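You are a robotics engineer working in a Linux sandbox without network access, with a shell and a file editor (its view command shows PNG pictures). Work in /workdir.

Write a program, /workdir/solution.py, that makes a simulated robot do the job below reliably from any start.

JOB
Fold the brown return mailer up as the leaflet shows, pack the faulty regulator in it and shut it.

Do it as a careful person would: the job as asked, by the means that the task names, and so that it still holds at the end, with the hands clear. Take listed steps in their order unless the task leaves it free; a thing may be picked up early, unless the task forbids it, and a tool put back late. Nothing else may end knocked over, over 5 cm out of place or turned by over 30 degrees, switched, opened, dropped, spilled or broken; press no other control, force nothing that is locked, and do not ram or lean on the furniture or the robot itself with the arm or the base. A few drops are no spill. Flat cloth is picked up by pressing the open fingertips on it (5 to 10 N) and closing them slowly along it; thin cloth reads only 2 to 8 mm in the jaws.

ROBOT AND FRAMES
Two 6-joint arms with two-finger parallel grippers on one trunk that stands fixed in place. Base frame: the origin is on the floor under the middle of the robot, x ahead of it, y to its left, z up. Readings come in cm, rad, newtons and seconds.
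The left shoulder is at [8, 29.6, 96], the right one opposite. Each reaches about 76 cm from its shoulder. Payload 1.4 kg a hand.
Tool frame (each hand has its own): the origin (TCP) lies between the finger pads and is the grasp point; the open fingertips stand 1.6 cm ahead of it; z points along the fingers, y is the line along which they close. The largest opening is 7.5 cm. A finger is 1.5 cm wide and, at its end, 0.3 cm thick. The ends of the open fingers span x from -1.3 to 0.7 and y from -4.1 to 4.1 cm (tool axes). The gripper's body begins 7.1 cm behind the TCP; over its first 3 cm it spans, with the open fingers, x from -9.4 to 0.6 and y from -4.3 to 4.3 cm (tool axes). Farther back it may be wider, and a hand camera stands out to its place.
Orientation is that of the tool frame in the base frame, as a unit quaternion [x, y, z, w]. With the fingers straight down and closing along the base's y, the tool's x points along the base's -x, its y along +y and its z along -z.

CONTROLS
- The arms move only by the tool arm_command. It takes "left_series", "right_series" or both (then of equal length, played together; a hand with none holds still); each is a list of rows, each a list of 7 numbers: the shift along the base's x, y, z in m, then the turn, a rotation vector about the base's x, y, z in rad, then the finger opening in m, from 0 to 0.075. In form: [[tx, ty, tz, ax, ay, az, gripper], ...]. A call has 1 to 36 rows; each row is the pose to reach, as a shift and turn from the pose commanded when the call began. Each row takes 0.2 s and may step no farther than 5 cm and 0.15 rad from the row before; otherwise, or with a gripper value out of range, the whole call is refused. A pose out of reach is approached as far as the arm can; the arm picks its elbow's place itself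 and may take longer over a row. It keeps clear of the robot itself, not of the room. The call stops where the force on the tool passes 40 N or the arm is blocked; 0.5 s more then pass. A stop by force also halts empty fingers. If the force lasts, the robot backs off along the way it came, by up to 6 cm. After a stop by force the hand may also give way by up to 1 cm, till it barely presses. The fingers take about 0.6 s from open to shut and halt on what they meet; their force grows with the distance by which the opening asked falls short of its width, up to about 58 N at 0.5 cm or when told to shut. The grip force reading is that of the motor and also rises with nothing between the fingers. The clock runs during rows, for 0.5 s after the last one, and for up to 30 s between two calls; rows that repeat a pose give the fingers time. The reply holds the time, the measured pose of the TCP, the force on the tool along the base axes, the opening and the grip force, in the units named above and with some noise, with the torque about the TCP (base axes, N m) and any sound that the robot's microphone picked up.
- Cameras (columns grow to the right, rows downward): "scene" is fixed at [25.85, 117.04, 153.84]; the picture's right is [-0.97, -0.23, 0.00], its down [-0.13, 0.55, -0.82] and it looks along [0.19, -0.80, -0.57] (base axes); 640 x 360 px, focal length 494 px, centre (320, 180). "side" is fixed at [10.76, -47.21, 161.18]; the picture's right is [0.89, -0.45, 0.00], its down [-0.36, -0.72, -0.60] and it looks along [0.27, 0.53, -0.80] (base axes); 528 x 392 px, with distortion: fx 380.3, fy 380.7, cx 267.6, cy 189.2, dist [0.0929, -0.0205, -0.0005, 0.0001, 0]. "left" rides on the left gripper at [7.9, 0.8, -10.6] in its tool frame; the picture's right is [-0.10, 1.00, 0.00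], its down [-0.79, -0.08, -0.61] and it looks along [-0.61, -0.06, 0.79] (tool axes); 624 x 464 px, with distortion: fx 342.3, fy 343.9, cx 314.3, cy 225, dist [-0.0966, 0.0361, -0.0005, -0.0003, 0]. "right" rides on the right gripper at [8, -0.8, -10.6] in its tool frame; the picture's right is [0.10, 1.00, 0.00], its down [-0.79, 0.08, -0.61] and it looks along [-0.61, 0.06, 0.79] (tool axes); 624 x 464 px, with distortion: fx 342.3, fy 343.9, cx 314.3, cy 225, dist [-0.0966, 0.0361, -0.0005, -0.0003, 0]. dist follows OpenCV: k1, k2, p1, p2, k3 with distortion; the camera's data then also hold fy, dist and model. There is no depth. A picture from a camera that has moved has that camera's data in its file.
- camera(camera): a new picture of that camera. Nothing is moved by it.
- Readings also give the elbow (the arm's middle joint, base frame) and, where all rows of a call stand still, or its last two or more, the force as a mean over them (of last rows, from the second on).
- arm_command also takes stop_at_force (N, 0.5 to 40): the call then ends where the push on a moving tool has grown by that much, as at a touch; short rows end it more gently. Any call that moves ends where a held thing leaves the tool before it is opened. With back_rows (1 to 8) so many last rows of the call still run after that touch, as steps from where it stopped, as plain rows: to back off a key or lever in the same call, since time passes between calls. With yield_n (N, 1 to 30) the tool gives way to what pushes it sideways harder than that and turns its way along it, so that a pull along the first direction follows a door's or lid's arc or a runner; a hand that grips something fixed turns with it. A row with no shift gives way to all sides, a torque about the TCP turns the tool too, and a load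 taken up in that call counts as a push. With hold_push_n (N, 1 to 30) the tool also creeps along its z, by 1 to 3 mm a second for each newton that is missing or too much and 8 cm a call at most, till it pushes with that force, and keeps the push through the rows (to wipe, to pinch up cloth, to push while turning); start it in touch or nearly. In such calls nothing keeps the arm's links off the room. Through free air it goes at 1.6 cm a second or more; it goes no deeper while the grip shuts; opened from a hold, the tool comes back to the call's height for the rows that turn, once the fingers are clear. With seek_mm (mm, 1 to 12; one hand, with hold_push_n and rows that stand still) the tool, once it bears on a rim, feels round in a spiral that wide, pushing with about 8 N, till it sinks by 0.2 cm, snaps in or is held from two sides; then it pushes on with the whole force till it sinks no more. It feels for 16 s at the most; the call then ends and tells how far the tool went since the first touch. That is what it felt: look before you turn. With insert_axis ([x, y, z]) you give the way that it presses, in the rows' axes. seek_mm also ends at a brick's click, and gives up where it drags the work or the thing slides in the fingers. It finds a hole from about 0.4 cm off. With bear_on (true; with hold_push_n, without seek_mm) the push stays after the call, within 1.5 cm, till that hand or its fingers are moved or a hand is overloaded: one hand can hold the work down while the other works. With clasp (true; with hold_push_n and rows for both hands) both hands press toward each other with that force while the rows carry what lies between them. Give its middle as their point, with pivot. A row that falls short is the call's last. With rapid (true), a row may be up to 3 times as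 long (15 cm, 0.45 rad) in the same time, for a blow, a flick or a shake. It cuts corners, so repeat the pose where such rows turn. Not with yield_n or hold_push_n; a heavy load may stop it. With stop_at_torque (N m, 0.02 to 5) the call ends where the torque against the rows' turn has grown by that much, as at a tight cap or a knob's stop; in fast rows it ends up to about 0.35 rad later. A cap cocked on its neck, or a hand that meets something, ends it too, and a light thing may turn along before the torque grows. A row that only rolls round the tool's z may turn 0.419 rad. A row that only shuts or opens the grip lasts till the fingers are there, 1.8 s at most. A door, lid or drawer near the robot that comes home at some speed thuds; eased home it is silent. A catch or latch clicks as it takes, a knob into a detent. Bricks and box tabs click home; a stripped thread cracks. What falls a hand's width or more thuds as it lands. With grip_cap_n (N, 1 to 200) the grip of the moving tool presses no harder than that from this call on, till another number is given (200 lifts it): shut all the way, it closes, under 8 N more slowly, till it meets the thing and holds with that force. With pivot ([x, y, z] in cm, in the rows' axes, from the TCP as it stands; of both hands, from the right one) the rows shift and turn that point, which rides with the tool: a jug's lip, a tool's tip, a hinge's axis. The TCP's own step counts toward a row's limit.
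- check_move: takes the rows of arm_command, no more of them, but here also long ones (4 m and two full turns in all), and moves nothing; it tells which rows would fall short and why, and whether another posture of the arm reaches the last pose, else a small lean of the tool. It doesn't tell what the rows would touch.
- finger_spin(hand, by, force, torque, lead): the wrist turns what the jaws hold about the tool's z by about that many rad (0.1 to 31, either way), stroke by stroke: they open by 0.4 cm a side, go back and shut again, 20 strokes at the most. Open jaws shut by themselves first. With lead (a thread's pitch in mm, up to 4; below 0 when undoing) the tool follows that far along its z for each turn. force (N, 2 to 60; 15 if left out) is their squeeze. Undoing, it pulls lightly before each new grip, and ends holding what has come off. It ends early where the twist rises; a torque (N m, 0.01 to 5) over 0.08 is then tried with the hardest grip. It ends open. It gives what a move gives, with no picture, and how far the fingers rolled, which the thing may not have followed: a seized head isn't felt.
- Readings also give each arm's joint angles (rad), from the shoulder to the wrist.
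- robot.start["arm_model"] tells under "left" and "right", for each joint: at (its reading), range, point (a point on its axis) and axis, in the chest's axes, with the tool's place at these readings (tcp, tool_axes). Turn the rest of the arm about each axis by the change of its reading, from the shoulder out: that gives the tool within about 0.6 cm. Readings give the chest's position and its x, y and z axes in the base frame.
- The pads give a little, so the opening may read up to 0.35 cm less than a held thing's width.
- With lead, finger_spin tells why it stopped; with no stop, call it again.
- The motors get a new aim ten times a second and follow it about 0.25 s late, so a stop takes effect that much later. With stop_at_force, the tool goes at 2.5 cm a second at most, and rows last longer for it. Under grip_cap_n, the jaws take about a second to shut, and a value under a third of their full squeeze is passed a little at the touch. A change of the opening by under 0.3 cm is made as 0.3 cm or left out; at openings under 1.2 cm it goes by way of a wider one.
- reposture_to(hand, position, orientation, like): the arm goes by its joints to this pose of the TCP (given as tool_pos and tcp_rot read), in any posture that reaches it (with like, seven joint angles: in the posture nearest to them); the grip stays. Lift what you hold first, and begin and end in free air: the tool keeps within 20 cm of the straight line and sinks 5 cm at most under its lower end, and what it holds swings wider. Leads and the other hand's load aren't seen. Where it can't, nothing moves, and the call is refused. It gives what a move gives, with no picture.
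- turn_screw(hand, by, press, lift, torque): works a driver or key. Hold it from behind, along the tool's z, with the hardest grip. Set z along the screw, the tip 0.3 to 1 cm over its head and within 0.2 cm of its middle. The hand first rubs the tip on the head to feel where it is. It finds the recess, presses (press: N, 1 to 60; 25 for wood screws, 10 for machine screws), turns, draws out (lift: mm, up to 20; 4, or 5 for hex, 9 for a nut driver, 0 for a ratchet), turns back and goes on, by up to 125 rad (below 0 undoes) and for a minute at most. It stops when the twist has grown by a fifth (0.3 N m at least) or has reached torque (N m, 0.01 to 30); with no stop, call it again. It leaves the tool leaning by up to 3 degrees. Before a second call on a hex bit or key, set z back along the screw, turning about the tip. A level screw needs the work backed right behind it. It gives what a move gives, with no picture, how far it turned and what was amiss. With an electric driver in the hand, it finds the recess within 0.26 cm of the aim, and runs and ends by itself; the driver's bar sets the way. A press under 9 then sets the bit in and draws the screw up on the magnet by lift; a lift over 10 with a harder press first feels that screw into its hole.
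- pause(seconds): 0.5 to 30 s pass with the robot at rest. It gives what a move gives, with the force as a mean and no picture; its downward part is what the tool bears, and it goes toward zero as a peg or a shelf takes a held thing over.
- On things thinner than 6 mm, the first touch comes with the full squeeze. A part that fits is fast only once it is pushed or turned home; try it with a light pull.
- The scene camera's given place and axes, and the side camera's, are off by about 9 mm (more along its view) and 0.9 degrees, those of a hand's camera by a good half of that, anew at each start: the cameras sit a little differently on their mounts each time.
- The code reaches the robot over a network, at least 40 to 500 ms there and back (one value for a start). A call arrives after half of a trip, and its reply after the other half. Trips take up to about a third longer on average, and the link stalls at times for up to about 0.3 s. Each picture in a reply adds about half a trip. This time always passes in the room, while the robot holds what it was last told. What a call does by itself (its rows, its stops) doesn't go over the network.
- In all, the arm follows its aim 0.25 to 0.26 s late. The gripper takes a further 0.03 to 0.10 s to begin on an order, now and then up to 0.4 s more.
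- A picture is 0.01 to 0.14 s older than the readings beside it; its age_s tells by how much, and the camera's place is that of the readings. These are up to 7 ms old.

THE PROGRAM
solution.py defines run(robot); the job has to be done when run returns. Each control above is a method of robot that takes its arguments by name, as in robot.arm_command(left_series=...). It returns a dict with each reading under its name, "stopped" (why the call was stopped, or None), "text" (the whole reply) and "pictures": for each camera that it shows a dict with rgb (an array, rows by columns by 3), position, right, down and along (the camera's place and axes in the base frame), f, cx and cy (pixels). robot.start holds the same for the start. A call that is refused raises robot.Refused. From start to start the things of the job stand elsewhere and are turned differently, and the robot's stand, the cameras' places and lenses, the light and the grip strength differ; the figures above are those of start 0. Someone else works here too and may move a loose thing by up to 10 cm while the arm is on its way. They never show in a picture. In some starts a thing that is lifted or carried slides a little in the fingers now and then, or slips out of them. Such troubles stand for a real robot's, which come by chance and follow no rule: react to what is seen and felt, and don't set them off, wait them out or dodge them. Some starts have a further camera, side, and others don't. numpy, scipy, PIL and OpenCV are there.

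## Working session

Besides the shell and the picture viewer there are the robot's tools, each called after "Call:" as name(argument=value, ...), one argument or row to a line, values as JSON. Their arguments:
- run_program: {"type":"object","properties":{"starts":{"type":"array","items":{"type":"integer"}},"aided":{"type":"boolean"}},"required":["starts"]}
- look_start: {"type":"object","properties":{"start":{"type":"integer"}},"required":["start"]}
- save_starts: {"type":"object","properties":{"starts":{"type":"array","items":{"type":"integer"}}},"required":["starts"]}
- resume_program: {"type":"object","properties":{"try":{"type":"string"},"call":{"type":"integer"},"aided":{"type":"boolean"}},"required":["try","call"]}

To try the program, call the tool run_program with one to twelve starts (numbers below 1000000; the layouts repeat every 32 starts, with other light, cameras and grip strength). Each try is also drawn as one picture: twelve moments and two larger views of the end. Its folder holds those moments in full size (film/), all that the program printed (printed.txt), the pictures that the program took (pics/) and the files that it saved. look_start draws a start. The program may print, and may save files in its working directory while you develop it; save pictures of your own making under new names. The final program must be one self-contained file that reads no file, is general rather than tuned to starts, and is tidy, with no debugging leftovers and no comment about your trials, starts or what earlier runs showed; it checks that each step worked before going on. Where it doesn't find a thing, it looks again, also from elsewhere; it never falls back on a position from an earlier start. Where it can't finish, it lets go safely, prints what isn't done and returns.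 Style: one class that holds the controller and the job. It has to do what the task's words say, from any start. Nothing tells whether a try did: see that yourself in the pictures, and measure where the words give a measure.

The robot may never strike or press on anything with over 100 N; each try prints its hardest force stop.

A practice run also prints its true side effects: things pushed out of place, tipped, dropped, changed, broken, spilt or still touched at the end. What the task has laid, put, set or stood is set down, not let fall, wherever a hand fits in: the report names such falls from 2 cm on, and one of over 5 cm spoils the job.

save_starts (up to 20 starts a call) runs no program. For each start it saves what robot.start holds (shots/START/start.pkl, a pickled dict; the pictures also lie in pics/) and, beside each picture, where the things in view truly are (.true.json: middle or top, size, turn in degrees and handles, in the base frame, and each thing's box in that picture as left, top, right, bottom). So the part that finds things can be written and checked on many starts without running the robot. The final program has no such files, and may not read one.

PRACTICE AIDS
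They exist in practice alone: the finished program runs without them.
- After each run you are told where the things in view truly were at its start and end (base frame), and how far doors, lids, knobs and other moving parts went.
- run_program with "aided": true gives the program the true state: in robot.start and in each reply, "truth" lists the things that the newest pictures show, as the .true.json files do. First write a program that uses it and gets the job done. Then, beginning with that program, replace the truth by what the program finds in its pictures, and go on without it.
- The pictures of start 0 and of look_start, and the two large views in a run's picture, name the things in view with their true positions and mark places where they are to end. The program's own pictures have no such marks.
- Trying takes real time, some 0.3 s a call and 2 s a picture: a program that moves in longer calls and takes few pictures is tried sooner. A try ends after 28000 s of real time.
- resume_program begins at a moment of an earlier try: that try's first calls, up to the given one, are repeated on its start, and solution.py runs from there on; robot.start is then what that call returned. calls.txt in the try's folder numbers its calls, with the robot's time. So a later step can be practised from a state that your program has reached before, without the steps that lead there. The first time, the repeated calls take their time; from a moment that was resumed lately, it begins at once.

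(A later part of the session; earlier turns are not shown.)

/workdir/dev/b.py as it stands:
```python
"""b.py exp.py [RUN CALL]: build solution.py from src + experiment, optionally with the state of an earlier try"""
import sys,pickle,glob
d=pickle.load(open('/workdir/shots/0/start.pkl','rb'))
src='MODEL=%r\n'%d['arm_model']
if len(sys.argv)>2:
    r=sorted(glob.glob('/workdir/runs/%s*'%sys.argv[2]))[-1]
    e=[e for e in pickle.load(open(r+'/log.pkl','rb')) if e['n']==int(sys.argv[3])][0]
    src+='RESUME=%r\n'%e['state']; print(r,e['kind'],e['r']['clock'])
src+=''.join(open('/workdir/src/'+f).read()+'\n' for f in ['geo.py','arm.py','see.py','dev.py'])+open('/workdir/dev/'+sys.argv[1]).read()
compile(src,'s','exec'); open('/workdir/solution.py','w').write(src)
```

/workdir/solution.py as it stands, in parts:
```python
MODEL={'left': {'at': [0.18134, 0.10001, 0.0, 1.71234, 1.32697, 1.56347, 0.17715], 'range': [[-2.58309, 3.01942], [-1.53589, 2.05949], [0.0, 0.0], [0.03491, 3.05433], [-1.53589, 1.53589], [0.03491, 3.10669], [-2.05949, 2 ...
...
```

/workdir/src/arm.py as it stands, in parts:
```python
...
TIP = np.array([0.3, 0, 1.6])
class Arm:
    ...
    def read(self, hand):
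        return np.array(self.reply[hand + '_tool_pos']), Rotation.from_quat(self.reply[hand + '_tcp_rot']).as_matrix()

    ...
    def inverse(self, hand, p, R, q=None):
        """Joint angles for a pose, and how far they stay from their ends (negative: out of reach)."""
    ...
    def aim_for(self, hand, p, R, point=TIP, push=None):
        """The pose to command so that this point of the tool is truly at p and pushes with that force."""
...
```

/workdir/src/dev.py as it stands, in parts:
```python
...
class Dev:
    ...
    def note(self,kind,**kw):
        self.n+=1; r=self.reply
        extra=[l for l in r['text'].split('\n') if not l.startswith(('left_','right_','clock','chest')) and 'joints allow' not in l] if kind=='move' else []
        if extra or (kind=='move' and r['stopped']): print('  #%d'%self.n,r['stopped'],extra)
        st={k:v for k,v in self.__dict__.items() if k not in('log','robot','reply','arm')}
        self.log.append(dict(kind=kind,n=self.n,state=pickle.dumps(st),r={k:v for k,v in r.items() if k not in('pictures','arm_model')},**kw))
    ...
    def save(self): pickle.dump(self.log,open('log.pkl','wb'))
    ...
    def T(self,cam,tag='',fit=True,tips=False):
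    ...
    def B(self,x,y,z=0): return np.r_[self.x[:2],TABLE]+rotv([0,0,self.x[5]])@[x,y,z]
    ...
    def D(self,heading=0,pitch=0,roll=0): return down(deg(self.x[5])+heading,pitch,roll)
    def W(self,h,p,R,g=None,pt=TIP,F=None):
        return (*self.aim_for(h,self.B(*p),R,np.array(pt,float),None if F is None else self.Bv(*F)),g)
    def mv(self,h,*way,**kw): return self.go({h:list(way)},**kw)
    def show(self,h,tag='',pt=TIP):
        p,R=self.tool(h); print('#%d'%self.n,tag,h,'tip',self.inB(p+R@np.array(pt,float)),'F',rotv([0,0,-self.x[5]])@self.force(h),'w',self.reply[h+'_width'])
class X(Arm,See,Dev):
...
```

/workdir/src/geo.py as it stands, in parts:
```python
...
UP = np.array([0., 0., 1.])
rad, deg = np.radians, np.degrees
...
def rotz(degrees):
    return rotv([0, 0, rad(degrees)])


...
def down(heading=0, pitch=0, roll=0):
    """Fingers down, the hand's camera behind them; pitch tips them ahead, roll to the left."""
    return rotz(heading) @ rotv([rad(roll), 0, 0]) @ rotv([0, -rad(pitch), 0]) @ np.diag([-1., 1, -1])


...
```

```bash
cd /workdir
cat > dev/base.py <<'E'
import pickle,sys,glob
_d=pickle.load(open('/workdir/shots/0/start.pkl','rb')); MODEL=_d['arm_model']
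for _f in ['geo.py','arm.py','see.py','dev.py']: exec(open('/workdir/src/'+_f).read())
class Fake:
    def __init__(s,d): s.start=d
def offline(start=0): return X(Fake(pickle.load(open('/workdir/shots/%d/start.pkl'%start,'rb'))))
def load(run): return pickle.load(open(sorted(glob.glob('/workdir/runs/%s*'%run))[-1]+'/log.pkl','rb'))
E
cat > dev/reach.py <<'E'
exec(open('/workdir/dev/base.py').read())
c=offline()
def far(h,R,ang,z):
    s=np.array([6,30 if h=='left' else -30.]); best=[]; q=None
    for d in np.arange(14,80,1.):
        p=np.r_[s+d*np.array([np.cos(rad(ang)),np.sin(rad(ang))]),z]
        q,m=c.inverse(h,p-R@TIP,R)
        if m>0.06: best.append(d)
    return (best[0],best[-1]) if best else None
print('right arm radial 50deg; heading,pitch,roll -> reach range at z=74 / 86')
for hd,p,r in [(50,0,0),(50,10,0),(50,20,0),(50,30,0),(50,38,0),(0,0,0),(0,25,0),(0,25,15),(0,10,35),(0,25,35),(0,0,50),(-40,0,45),(-40,0,55),(90,30,0),(50,-10,0),(0,25,-15)]:
    print(hd,p,r,far('right',down(hd,p,r),50,74),far('right',down(hd,p,r),50,86),far('right',down(hd,p,r),50,94))
E
python3 dev/reach.py; python3 - <<'E'
import pickle
for e in pickle.load(open('/workdir/runs/016_start21/log.pkl','rb')):
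    if e['n']==45: print(e['r']['text'][:900])
E
```

```text
right arm radial 50deg; heading,pitch,roll -> reach range at z=74 / 86
50 0 0 (np.float64(14.0), np.float64(48.0)) (np.float64(14.0), np.float64(45.0)) (np.float64(14.0), np.float64(39.0))
50 10 0 (np.float64(14.0), np.float64(53.0)) (np.float64(14.0), np.float64(50.0)) (np.float64(14.0), np.float64(46.0))
50 20 0 (np.float64(16.0), np.float64(58.0)) (np.float64(14.0), np.float64(55.0)) (np.float64(14.0), np.float64(52.0))
50 30 0 (np.float64(21.0), np.float64(62.0)) (np.float64(14.0), np.float64(60.0)) (np.float64(14.0), np.float64(57.0))
50 38 0 (np.float64(25.0), np.float64(65.0)) (np.float64(14.0), np.float64(64.0)) (np.float64(14.0), np.float64(61.0))
0 0 0 (np.float64(14.0), np.float64(50.0)) (np.float64(14.0), np.float64(47.0)) (np.float64(14.0), np.float64(41.0))
0 25 0 (np.float64(15.0), np.float64(57.0)) (np.float64(14.0), np.float64(55.0)) (np.float64(14.0), np.float64(51.0))
0 25 15 (np.float64(22.0), np.float64(63.0)) (np.float64(14.0), np.float64(61.0)) (np.float64(14.0), np.float64(58.0))
0 10 35 (np.float64(20.0), np.float64(64.0)) (np.float64(14.0), np.float64(63.0)) (np.float64(14.0), np.float64(60.0))
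0 25 35 (np.float64(27.0), np.float64(68.0)) (np.float64(14.0), np.float64(67.0)) (np.float64(14.0), np.float64(65.0))
0 0 50 (np.float64(14.0), np.float64(64.0)) (np.float64(14.0), np.float64(63.0)) (np.float64(14.0), np.float64(61.0))
-40 0 45 (np.float64(29.0), np.float64(71.0)) (np.float64(14.0), np.float64(71.0)) (np.float64(14.0), np.float64(69.0))
-40 0 55 (np.float64(36.0), np.float64(74.0)) (np.float64(32.0), np.float64(74.0)) (np.float64(15.0), np.float64(73.0))
90 30 0 (np.float64(18.0), np.float64(60.0)) (np.float64(14.0), np.float64(58.0)) (np.float64(14.0), np.float64(55.0))
50 -10 0 (np.float64(14.0), np.float64(44.0)) (np.float64(14.0), np.float64(39.0)) (np.float64(14.0), np.float64(30.0))
0 25 -15 (np.float64(14.0), np.float64(52.0)) (np.float64(14.0), np.float64(49.0)) (np.float64(14.0), np.float64(43.0))
clock: 76.4
left_tool_pos: [41.22, 20.1, 75.9]
left_tcp_rot: [0.145, 0.961, -0.23, 0.047]
left_contact_force: [0.5, -0.3, 3.1]
left_moment: [-0.08, 0.07, 0.0]
left_width: 0.0
left_grip_force: 42.7
left_joint angles: [0.087, 0.74, 0.0, 1.798, 0.534, 1.103, -0.194]
left_elbow: [25.71, 28.3, 115.5]
right_tool_pos: [40.82, 6.98, 77.58]
right_tcp_rot: [0.072, 0.953, 0.267, 0.122]
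right_contact_force: [0.1, -2.3, 3.9]
right_moment: [-0.23, 0.1, -0.02]
right_width: 7.5
right_grip_force: 0.1
right_joint angles: [0.679, 0.799, 0.0, 1.696, 0.086, 1.358, 0.892]
right_elbow: [22.29, -16.89, 114.4]
right joints allow a turn about the tool's z of: [1.047, -2.967]
chest position: [-0.0, -0.01, 95.99]
chest axes: [[1.0, 0.0, 0.0001], [0.0, 1.0, 0.0001], [-0.0001, -0.0001, 1.0]]
stops so far: 1, the hardest at 40 N
stopped in row 13 (right hand): the force on the tool passed its limit at 40 N (the readin
```

```bash
cd /workdir
cat > dev/f6.py <<'E'
def run(robot):
    c=X(robot)
    try:
        h='left'; pt=np.array([0.3,0,1.6])
        def drag(loc,head,pitch,F,dx,dy,dyaw,**kw):
            R=c.D(head,pitch); p=c.B(*loc,.27); c0=c.x[:2].copy(); y0=c.x[5]
            c.mv(h,c.W(h,(*loc,4),R,7.5),c.W(h,(*loc,1),R,7.5)); c.T(h)
            c.mv(h,c.W(h,(*loc,.27),R,7.5,F=(0,0,-F)),step=.4); c.show(h)
            way=[]
            for s in np.linspace(0,1,11)[1:]:
                Rz=rotz(dyaw*s); pp=np.r_[c0+s*np.array([dx,dy]),0]+Rz@(p-np.r_[c0,0])
                way.append((*c.aim_for(h,pp,Rz@R,pt,np.array([0,0,-F])),7.5))
            c.mv(h,*way,step=1.5,turn=.08,**kw); c.T(h,fit=False); c.show(h)
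            print('   want',c0+[dx,dy],deg(y0)+dyaw)
            c.mv(h,(c.aim[h][0]+[0,0,4],None,None))
        drag((-2,0),60,10,7,-6,3,0)
        drag((0,2),50,0,7,0,0,50)
        drag((0,2),50,0,4,0,0,-50)
        drag((0,8.3),50,10,7,0,0,30)
        drag((0,2),90,0,12,0,0,-30)
    finally: c.save()
E
python3 dev/b.py f6.py 013 15
```

```text
/workdir/runs/013_start3 move 26.1
```

Call:
resume_program(
  try="013_start3",
  call=15,
  aided=true,
)

```text
start 3: the program ran to its end; ended at 79 s after 30 calls; force stops 0; side effects: none; picture: runs/017_start3/film.png
truly, at the start (base frame, cm): brown return mailer middle [47.6, 12.7, 74.1], turned -100.0 degrees; faulty regulator middle [58.3, -19.7, 76.0], turned 89.0 degrees; brown return mailer inside top [48.0, 12.6, 74.3], turned -100.0 degrees; brown return mailer front wall middle [39.5, 14.1, 74.1], turned to 0.0 degrees (shut 90.0, open 0.0); brown return mailer right front ear middle [37.6, 2.8, 74.1], turned to -0.0 degrees (shut 90.0, open 0.0); brown return mailer left front ear middle [41.6, 25.4, 74.1], turned to -0.0 degrees (shut 90.0, open 0.0); brown return mailer right outer wall middle [45.6, 0.8, 74.1], turned to -0.0 degrees (shut 90.0, open 0.0); brown return mailer left outer wall middle [49.7, 24.5, 74.1], turned to -0.0 degrees (shut 90.0, open 0.0); brown return mailer right wall top middle [45.1, -2.1, 74.1], turned to 0.0 degrees (shut 90.0, open 0.0); brown return mailer left wall top middle [50.2, 27.4, 74.1], turned to 0.0 degrees (shut 90.0, open 0.0); brown return mailer right inner wall middle [44.6, -5.0, 74.1], turned to 0.0 degrees (shut 90.0, open 0.0); brown return mailer left inner wall middle [50.7, 30.3, 74.1], turned to 0.0 degrees (shut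 90.0, open 0.0); brown return mailer back wall middle [55.8, 11.2, 74.1], turned to -0.0 degrees (shut 90.0, open 0.0); brown return mailer right back ear middle [53.7, 0.0, 74.1], turned to 0.0 degrees (shut 90.0, open 0.0); brown return mailer left back ear middle [57.7, 22.6, 74.1], turned to 0.0 degrees (shut 90.0, open 0.0); brown return mailer lid middle [63.9, 9.8, 74.1], turned to -0.0 degrees (shut 90.0, open 0.0)
truly, at the end (base frame, cm): brown return mailer middle [42.2, 17.1, 74.2], turned -96.0 degrees; faulty regulator middle [58.3, -19.7, 76.0], turned 89.0 degrees; brown return mailer inside top [42.6, 17.1, 74.3], turned -96.0 degrees; brown return mailer back wall middle [50.5, 16.3, 74.1], turned to 0.0 degrees (shut 90.0, open 0.0); brown return mailer front wall middle [34.0, 18.0, 74.2], turned to 0.1 degrees (shut 90.0, open 0.0); brown return mailer right outer wall middle [40.9, 5.2, 74.2], turned to 0.1 degrees (shut 90.0, open 0.0); brown return mailer right back ear middle [49.1, 4.9, 74.2], turned to 0.2 degrees (shut 90.0, open 0.0); brown return mailer left outer wall middle [43.5, 29.1, 74.2], turned to 0.0 degrees (shut 90.0, open 0.0); brown return mailer left back ear middle [51.5, 27.7, 74.2], turned to 0.1 degrees (shut 90.0, open 0.0); brown return mailer lid middle [58.6, 15.4, 74.2], turned to 0.0 degrees (shut 90.0, open 0.0); brown return mailer right wall top middle [40.6, 2.2, 74.2], turned to 0.0 degrees (shut 90.0, open 0.0); brown return mailer right front ear middle [32.9, 6.6, 74.2], turned to 0.0 degrees (shut 90.0, open 0.0); brown return mailer left wall top middle [43.8, 32.1, 74.2], turned to -0.0 degrees (shut 90.0, open 0.0); brown return mailer left front ear middle [35.3, 29.4, 74.2], turned to 0.0 degrees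 (shut 90.0, open 0.0); brown return mailer right lid wing middle [57.6, 5.3, 74.2], turned to 0.2 degrees (shut 90.0, open 0.0); brown return mailer right inner wall middle [40.3, -0.7, 74.2], turned to 0.0 degrees (shut 90.0, open 0.0)
truly, parts that move: brown return mailer front wall turns from 90 (shut) to 0 (open) degrees: 0 at the start, 0 to 0.1 on the way, 0.1 at the end; brown return mailer right front ear turns from 90 (shut) to 0 (open) degrees: -0 at the start, -0 to -0 on the way, 0 at the end; brown return mailer left front ear turns from 90 (shut) to 0 (open) degrees: -0 at the start, -0 to -0 on the way, 0 at the end; brown return mailer right outer wall turns from 90 (shut) to 0 (open) degrees: -0 at the start, -0 to 0.1 on the way, 0.1 at the end; brown return mailer left outer wall turns from 90 (shut) to 0 (open) degrees: -0 at the start, -0 to -0 on the way, 0 at the end; brown return mailer right wall top turns from 90 (shut) to 0 (open) degrees: 0 at the start, 0 to 0 on the way, 0 at the end; brown return mailer left wall top turns from 90 (shut) to 0 (open) degrees: 0 at the start, 0 to 0 on the way, -0 at the end; brown return mailer right inner wall turns from 90 (shut) to 0 (open) degrees: 0 at the start, 0 to 0 on the way, 0 at the end
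#17  left [ 47.6   12.7   74.1  -99.74   0.  ] {} n 108 moved [ 0.13 -0.09  0.21]
#18  left tip [-2.03 -0.12  0.27] F [-0.01 -5.28  7.5 ] w 7.49
#20  left [ 44.9   14.2   74.1  -99.74   0.  ] {} 
#20  left tip [-2.33 -1.62  0.35] F [1.52 5.33 6.7 ] w 7.49
   want [41.62 15.7 ] -99.50273442876272
#23  left [ 44.7   14.3   74.2  -99.74   0.  ] {} n 28 moved [ 0.14 -0.05  0.01]
#24  left tip [0.16 2.15 0.16] F [3.47 4.04 9.2 ] w 7.49
#26  left [ 43.5  16.   74.1 -97.5   0. ] {} 
#26  left tip [0.31 4.47 0.13] F [3.2  7.08 8.3 ] w 7.49
   want [44.9 14.2] -49.74364128703718
#29  left [ 43.4  16.   74.2 -97.5   0. ] {} n 77 moved [0.16 0.05 0.06]
#30  left tip [-0.02  2.05  0.25] F [-1.47 -2.62  4.8 ] w 7.49
#32  left [ 43.1   14.2   74.2  -98.62   0.  ] {} 
#32  left tip [-1.3   1.64  0.44] F [-0.39  3.89  3.3 ] w 7.49
   want [43.5 16. ] -147.5
#35  left [ 43.    14.2   74.2  -98.62   0.  ] {} n 71 moved [-0.06 -0.04  0.09]
#36  left tip [-0.22  8.08  0.33] F [-0.48 -6.24  8.4 ] w 7.49
#38  left [ 42.6   17.2   74.2  -95.77   0.  ] {} 
#38  left tip [-0.15  9.39  0.37] F [ 1.87 -2.63  7.  ] w 7.49
   want [43.1 14.2] -68.61564818416412
#41  left [ 42.4   17.3   74.2  -95.14   0.  ] {} n 62 moved [0.17 0.02 0.05]
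#42  left tip [-0.17  2.36  0.1 ] F [ 2.17  6.02 12.4 ] w 7.49
#44  left [ 42.3   17.2   74.1  -95.77   0.  ] {} 
#44  left tip [0.79 3.57 0.24] F [-2.73  5.15 13.8 ] w 7.45
   want [42.6 17.2] -125.76788889791413
```

```bash
cd /workdir
cat > dev/prim.py <<'E'
def vec(*v): return np.array(v,float)
def hold(c,h,p,R,F=24,side=(0,0),g=0):
    p=vec(*p,.27)
    c.mv(h,c.W(h,p+[0,0,9],R,g),c.W(h,p+[0,0,1.2],R,g))
    c.mv(h,c.W(h,p,R,g,F=(0,0,-4)),c.W(h,p,R,g,F=(0,0,-4)),c.W(h,p,R,g,F=(*side,-F)),step=.5); c.show(h,'hold')
def leave(c,h,up=8):
    p,R=c.read(h); c.mv(h,(p+[0,0,.5],R,None),(p+[0,0,up],R,None),step=1.5)
def lift(c,h,hinge,d,L,head,lean,pitch,N,T,upto,da=5,look=True,shrink=0):
    "friction lift; hinge: point on the crease, d: outward"
    hinge=vec(*hinge,0); d=vec(*d,0); left=vec(-np.sin(rad(head)),np.cos(rad(head)),0); s=np.sign(left@d)
    R=c.D(head,pitch,-s*lean); pt=(0.5,s*3.75,1.6); e=hinge+L*d
    c.mv(h,c.W(h,e+1.0*d+[0,0,6],R,7.5,pt),c.W(h,e+1.0*d+[0,0,1.2],R,7.5,pt))
    if look: c.T(h)
    c.mv(h,c.W(h,e+.7*d+[0,0,.1],R,7.5,pt,(0,0,-2)),c.W(h,e,R,7.5,pt,-N*d+[0,0,-3]),step=.6); c.show(h,'edge',pt)
    way=[]
    for a in np.arange(da,upto+.1,da):
        r=d*np.cos(rad(a))+UP*np.sin(rad(a)); t=UP*np.cos(rad(a))-d*np.sin(rad(a))
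        way.append(c.W(h,hinge+(L-shrink*a/upto)*r,R,7.5,pt,-N*r+T*min(1,a/14)*t))
    c.mv(h,*way); c.T(h,'top',fit=False); c.show(h,'top',pt)
    c.mv(h,c.W(h,hinge+L*r+1.5*d-.3*UP,R,7.5,pt),c.W(h,hinge+(L+2)*d+L*r[2]*.7*UP,R,7.5,pt),step=1); return c.T(h,'set')
def sweep(c,h,hinge,d,r,a0,a1,ori,M,g=0,da=8,off=.4,step=3):
    hinge=vec(*hinge,.135); d=vec(*d,0); way=[]
    for a in np.linspace(a0,a1,int(abs(a1-a0)/da)+2):
        e=d*np.cos(rad(a))+UP*np.sin(rad(a)); t=UP*np.cos(rad(a))-d*np.sin(rad(a)); rr=r(a) if callable(r) else r
        way.append(c.W(h,hinge+rr*e-off*t,ori(a),g,F=M*100/rr*t))
    c.mv(h,*way,step=step)
E
cat > dev/f7.py <<'E'
def run(robot):
    c=X(robot)
    try:
        hold(c,'right',(-3,-1),c.D(50,30),22,(0,3))
        an=lift(c,'left',(-2,5.645),(0,1),20.95,0,12,10,10,1.2,35,2.5,shrink=.3)
        if an.get('back',0)<4: an=lift(c,'left',(-2,5.645),(0,1),20.95,0,12,10,13,1.2,35,2.5,shrink=.3)
        leave(c,'right'); c.mv('left',c.W('left',(-4,30,12),c.D(0,10,-10)))
        c.mv('right',c.W('right',(-3,-12,9),c.D(0,15,15),7.5))
        hold(c,'left',(-3,2),c.D(-30,12,-12),30,(0,-6))
        an=lift(c,'right',(-3,-5.645),(0,-1),5.3,0,18,15,18,5,50)
    finally: c.save()
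E
sed -i "s#+open('/workdir/dev/'+sys.argv\[1\]).read()#+open('/workdir/dev/prim.py').read()+open('/workdir/dev/'+sys.argv[1]).read()#" dev/b.py
sed -i "s/and 'joints allow' not in l\]/and 'joints allow' not in l and 'stops so far' not in l]/" src/dev.py
python3 dev/b.py f7.py 012 17
```

```text
/workdir/runs/012_start21 move 23.6
```

Call:
resume_program(
  try="012_start21",
  call=17,
  aided=true,
)

```text
start 21: the program ran to its end; ended at 70 s after 28 calls; force stops 1, the hardest at 40 N; side effects: rp mailer is still touched; picture: runs/018_start21/film.png
truly, at the start (base frame, cm): brown return mailer middle [44.0, 16.5, 74.1], turned -2.0 degrees; faulty regulator middle [47.3, -27.8, 76.0], turned 5.0 degrees; brown return mailer inside top [44.0, 16.9, 74.3], turned -2.0 degrees; brown return mailer left front ear middle [32.3, 8.6, 74.1], turned to -0.0 degrees (shut 90.0, open 0.0); brown return mailer front wall middle [43.8, 8.2, 74.1], turned to 0.0 degrees (shut 90.0, open 0.0); brown return mailer left lid wing middle [34.3, 33.3, 74.1], turned to 0.0 degrees (shut 90.0, open 0.0); regulator tray middle [46.9, -27.8, 74.7], turned 5.0 degrees; brown return mailer left outer wall middle [32.0, 16.8, 74.1], turned to -0.0 degrees (shut 90.0, open 0.0); brown return mailer left wall top middle [29.0, 16.9, 74.1], turned to 0.0 degrees (shut 90.0, open 0.0); brown return mailer tuck flap middle [44.6, 40.7, 74.1], turned to -0.0 degrees (shut 90.0, open 0.0); brown return mailer left inner wall middle [26.1, 17.0, 74.1], turned to 0.0 degrees (shut 90.0, open 0.0); brown return mailer left back ear middle [32.8, 25.0, 74.1], turned to 0.0 degrees (shut 90.0, open 0.0); brown return mailer right front ear middle [55.2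, 8.0, 74.1], turned to -0.0 degrees (shut 90.0, open 0.0); brown return mailer lid middle [44.4, 32.9, 74.1], turned to -0.0 degrees (shut 90.0, open 0.0); brown return mailer back wall middle [44.2, 24.8, 74.1], turned to -0.0 degrees (shut 90.0, open 0.0); brown return mailer right outer wall middle [56.0, 16.2, 74.1], turned to -0.0 degrees (shut 90.0, open 0.0)
truly, at the end (base frame, cm): brown return mailer middle [44.0, 16.1, 74.1], turned -1.0 degrees; faulty regulator middle [47.3, -27.8, 76.0], turned 5.0 degrees; brown return mailer inside top [44.0, 16.5, 74.3], turned -1.0 degrees; brown return mailer back wall middle [44.2, 24.4, 74.1], turned to 0.0 degrees (shut 90.0, open 0.0); brown return mailer front wall middle [43.8, 7.8, 74.2], turned to 0.2 degrees (shut 90.0, open 0.0); brown return mailer left outer wall middle [32.0, 16.3, 74.2], turned to 0.0 degrees (shut 90.0, open 0.0); brown return mailer left back ear middle [32.8, 24.5, 74.2], turned to 0.0 degrees (shut 90.0, open 0.0); brown return mailer left front ear middle [32.4, 8.2, 74.2], turned to 0.0 degrees (shut 90.0, open 0.0); brown return mailer left wall top middle [29.0, 16.4, 74.2], turned to -0.0 degrees (shut 90.0, open 0.0); brown return mailer lid middle [44.4, 32.5, 74.8], turned to 6.8 degrees (shut 90.0, open 0.0); brown return mailer right outer wall middle [56.0, 15.8, 74.2], turned to 0.1 degrees (shut 90.0, open 0.0); brown return mailer right back ear middle [55.7, 24.0, 74.2], turned to 0.0 degrees (shut 90.0, open 0.0); brown return mailer left inner wall middle [26.1, 16.5, 74.2], turned to -0.0 degrees (shut 90.0, open 0.0); brown return mailer left lid wing middle [34.3, 32.8, 74.8], turned to -0.0 degrees (shut 90.0, open 0.0); brown return mailer right front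 ear middle [55.3, 7.6, 74.2], turned to 0.0 degrees (shut 90.0, open 0.0); brown return mailer right wall top middle [59.0, 15.7, 74.2], turned to 0.0 degrees (shut 90.0, open 0.0)
truly, parts that move: brown return mailer left front ear turns from 90 (shut) to 0 (open) degrees: -0 at the start, -0 to -0 on the way, 0 at the end; brown return mailer front wall turns from 90 (shut) to 0 (open) degrees: 0 at the start, 0 to 0.2 on the way, 0.2 at the end; brown return mailer left lid wing turns from 90 (shut) to 0 (open) degrees: 0 at the start, 0 to 0 on the way, -0 at the end; brown return mailer left outer wall turns from 90 (shut) to 0 (open) degrees: -0 at the start, -0 to 0.1 on the way, 0 at the end; brown return mailer left wall top turns from 90 (shut) to 0 (open) degrees: 0 at the start, 0 to 0 on the way, -0 at the end; brown return mailer tuck flap turns from 90 (shut) to 0 (open) degrees: -0 at the start, -0.1 to 5.3 on the way, 0.9 at the end; brown return mailer left inner wall turns from 90 (shut) to 0 (open) degrees: 0 at the start, 0 to 0 on the way, -0 at the end; brown return mailer left back ear turns from 90 (shut) to 0 (open) degrees: 0 at the start, 0 to 0 on the way, 0 at the end
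#19 hold right tip [-3.72 -1.64 -0.09] F [-2.35 -5.17 27.4 ] w 0.0
#21  left [44.   16.5  74.1  -1.72  0.  ] {} n 117 moved [ 0.07 -0.6   0.21]
#22 edge left tip [-2.34 26.09 -0.04] F [3.33 9.6  3.9 ] w 7.5
#24 top left [44.   16.5  74.1  -1.72  0.  ] {'tuck': 5.3, 'lid': 26.1, 'back': 12.7} 
#24 top left tip [-2.34 22.33 11.38] F [0.57 4.22 0.4 ] w 7.5
  #25 stopped in row 3 (right hand): the force on the tool passed its limit at 40 N (the readings are from after the stop); the commanded pose is now the measured one ['stopped in row 3 (right hand): the force on the tool passed its limit at 40 N (the readings are from after the stop); the commanded pose is now the measured one']
#26 set left [44.   16.5  74.1  -1.72  0.  ] {'lid': 5.5} n 147 moved [-0.02  0.03  0.03]
#28  left [44.   16.5  74.1  -1.72  0.  ] {'lid': 5.5} n 112 moved [ 0.15 -0.19  0.14]
#29 edge left tip [-2.39 25.77 -0.  ] F [ 1.11 10.04  5.1 ] w 7.5
#31 top left [44.   16.   74.1  -1.15  0.  ] {'tuck': 3.9, 'lid': 28.8, 'back': 16.0} 
#31 top left tip [-2.23 21.11 11.33] F [ 2.92  3.86 -2.5 ] w 7.5
#33 set left [44.   16.1  74.1  -1.15  0.  ] {'lid': 6.8} n 127 moved [-0.05 -0.29  0.03]
#38 hold left tip [-3.44  1.72  0.06] F [ 2.82  4.55 25.5 ] w 0.0
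#40  right [44.   16.1  74.1  -1.15  0.  ] {'lid': 6.8} n 89 moved [-0.17  0.11  0.01]
  #41 None ['right hand out of reach, approached as far as the arm can: row 14 (row 14: the arm would meet the other arm; short by 0.9 cm and 0.035 rad)']
#41 edge right tip [-1.23 -7.82  3.16] F [ -0.66 -11.12   1.3 ] w 7.4
  #42 None ['right hand out of reach, approached as far as the arm can: row 1 (row 1: the arm would meet the other arm; short by 1.1 cm and 0.07 rad)']
#43 top right [44.   16.1  74.1  -1.15  0.  ] {'lid': 6.8} 
#43 top right tip [-1.23 -7.75  3.14] F [ 1.58 -8.87  2.9 ] w 7.4
#45 set right [44.   16.1  74.1  -1.15  0.  ] {'lid': 6.8} n 112 moved [-0.11  0.05 -0.14]
```

```bash
cd /workdir; ls; ls dev src runs; wc -l src/*.py dev/*.py
```

```text
dev
pics
runs
shots
solution.py
src
start0
dev:
b.py
base.py
build.py
e1.py
e2.py
e3.py
e4.py
f1.py
f2.py
f3.py
f4.py
f5.py
f6.py
f7.py
flatfit.py
geom_truth.py
kinfit.py
lay.pkl
lay2.py
layout.py
leaf.png
lib.py
m.png
mont.py
ov_scene0.png
ov_scene1.png
overview.py
plate.py
prim.py
reach.py
rect.py
stiff.py
tips.py
v0.py

runs:
003_start0
004_start21
005_start21
006_start21
007_start21
008_start21
009_start3
010_start3
011_start3
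012_start21
013_start3
014_start3
015_start3
016_start21
017_start3
018_start21

src:
arm.py
dev.py
geo.py
see.py
  107 src/arm.py
   68 src/dev.py
  176 src/geo.py
  181 src/see.py
   10 dev/b.py
    7 dev/base.py
    4 dev/build.py
   21 dev/e1.py
   20 dev/e2.py
   24 dev/e3.py
   23 dev/e4.py
   27 dev/f1.py
   30 dev/f2.py
   14 dev/f3.py
   13 dev/f4.py
   16 dev/f5.py
   21 dev/f6.py
   11 dev/f7.py
   55 dev/flatfit.py
   20 dev/geom_truth.py
   34 dev/kinfit.py
   24 dev/lay2.py
   18 dev/layout.py
   90 dev/lib.py
   18 dev/mont.py
   19 dev/overview.py
   13 dev/plate.py
   26 dev/prim.py
   12 dev/reach.py
   23 dev/rect.py
   18 dev/stiff.py
   30 dev/tips.py
  100 dev/v0.py
 1273 total
```

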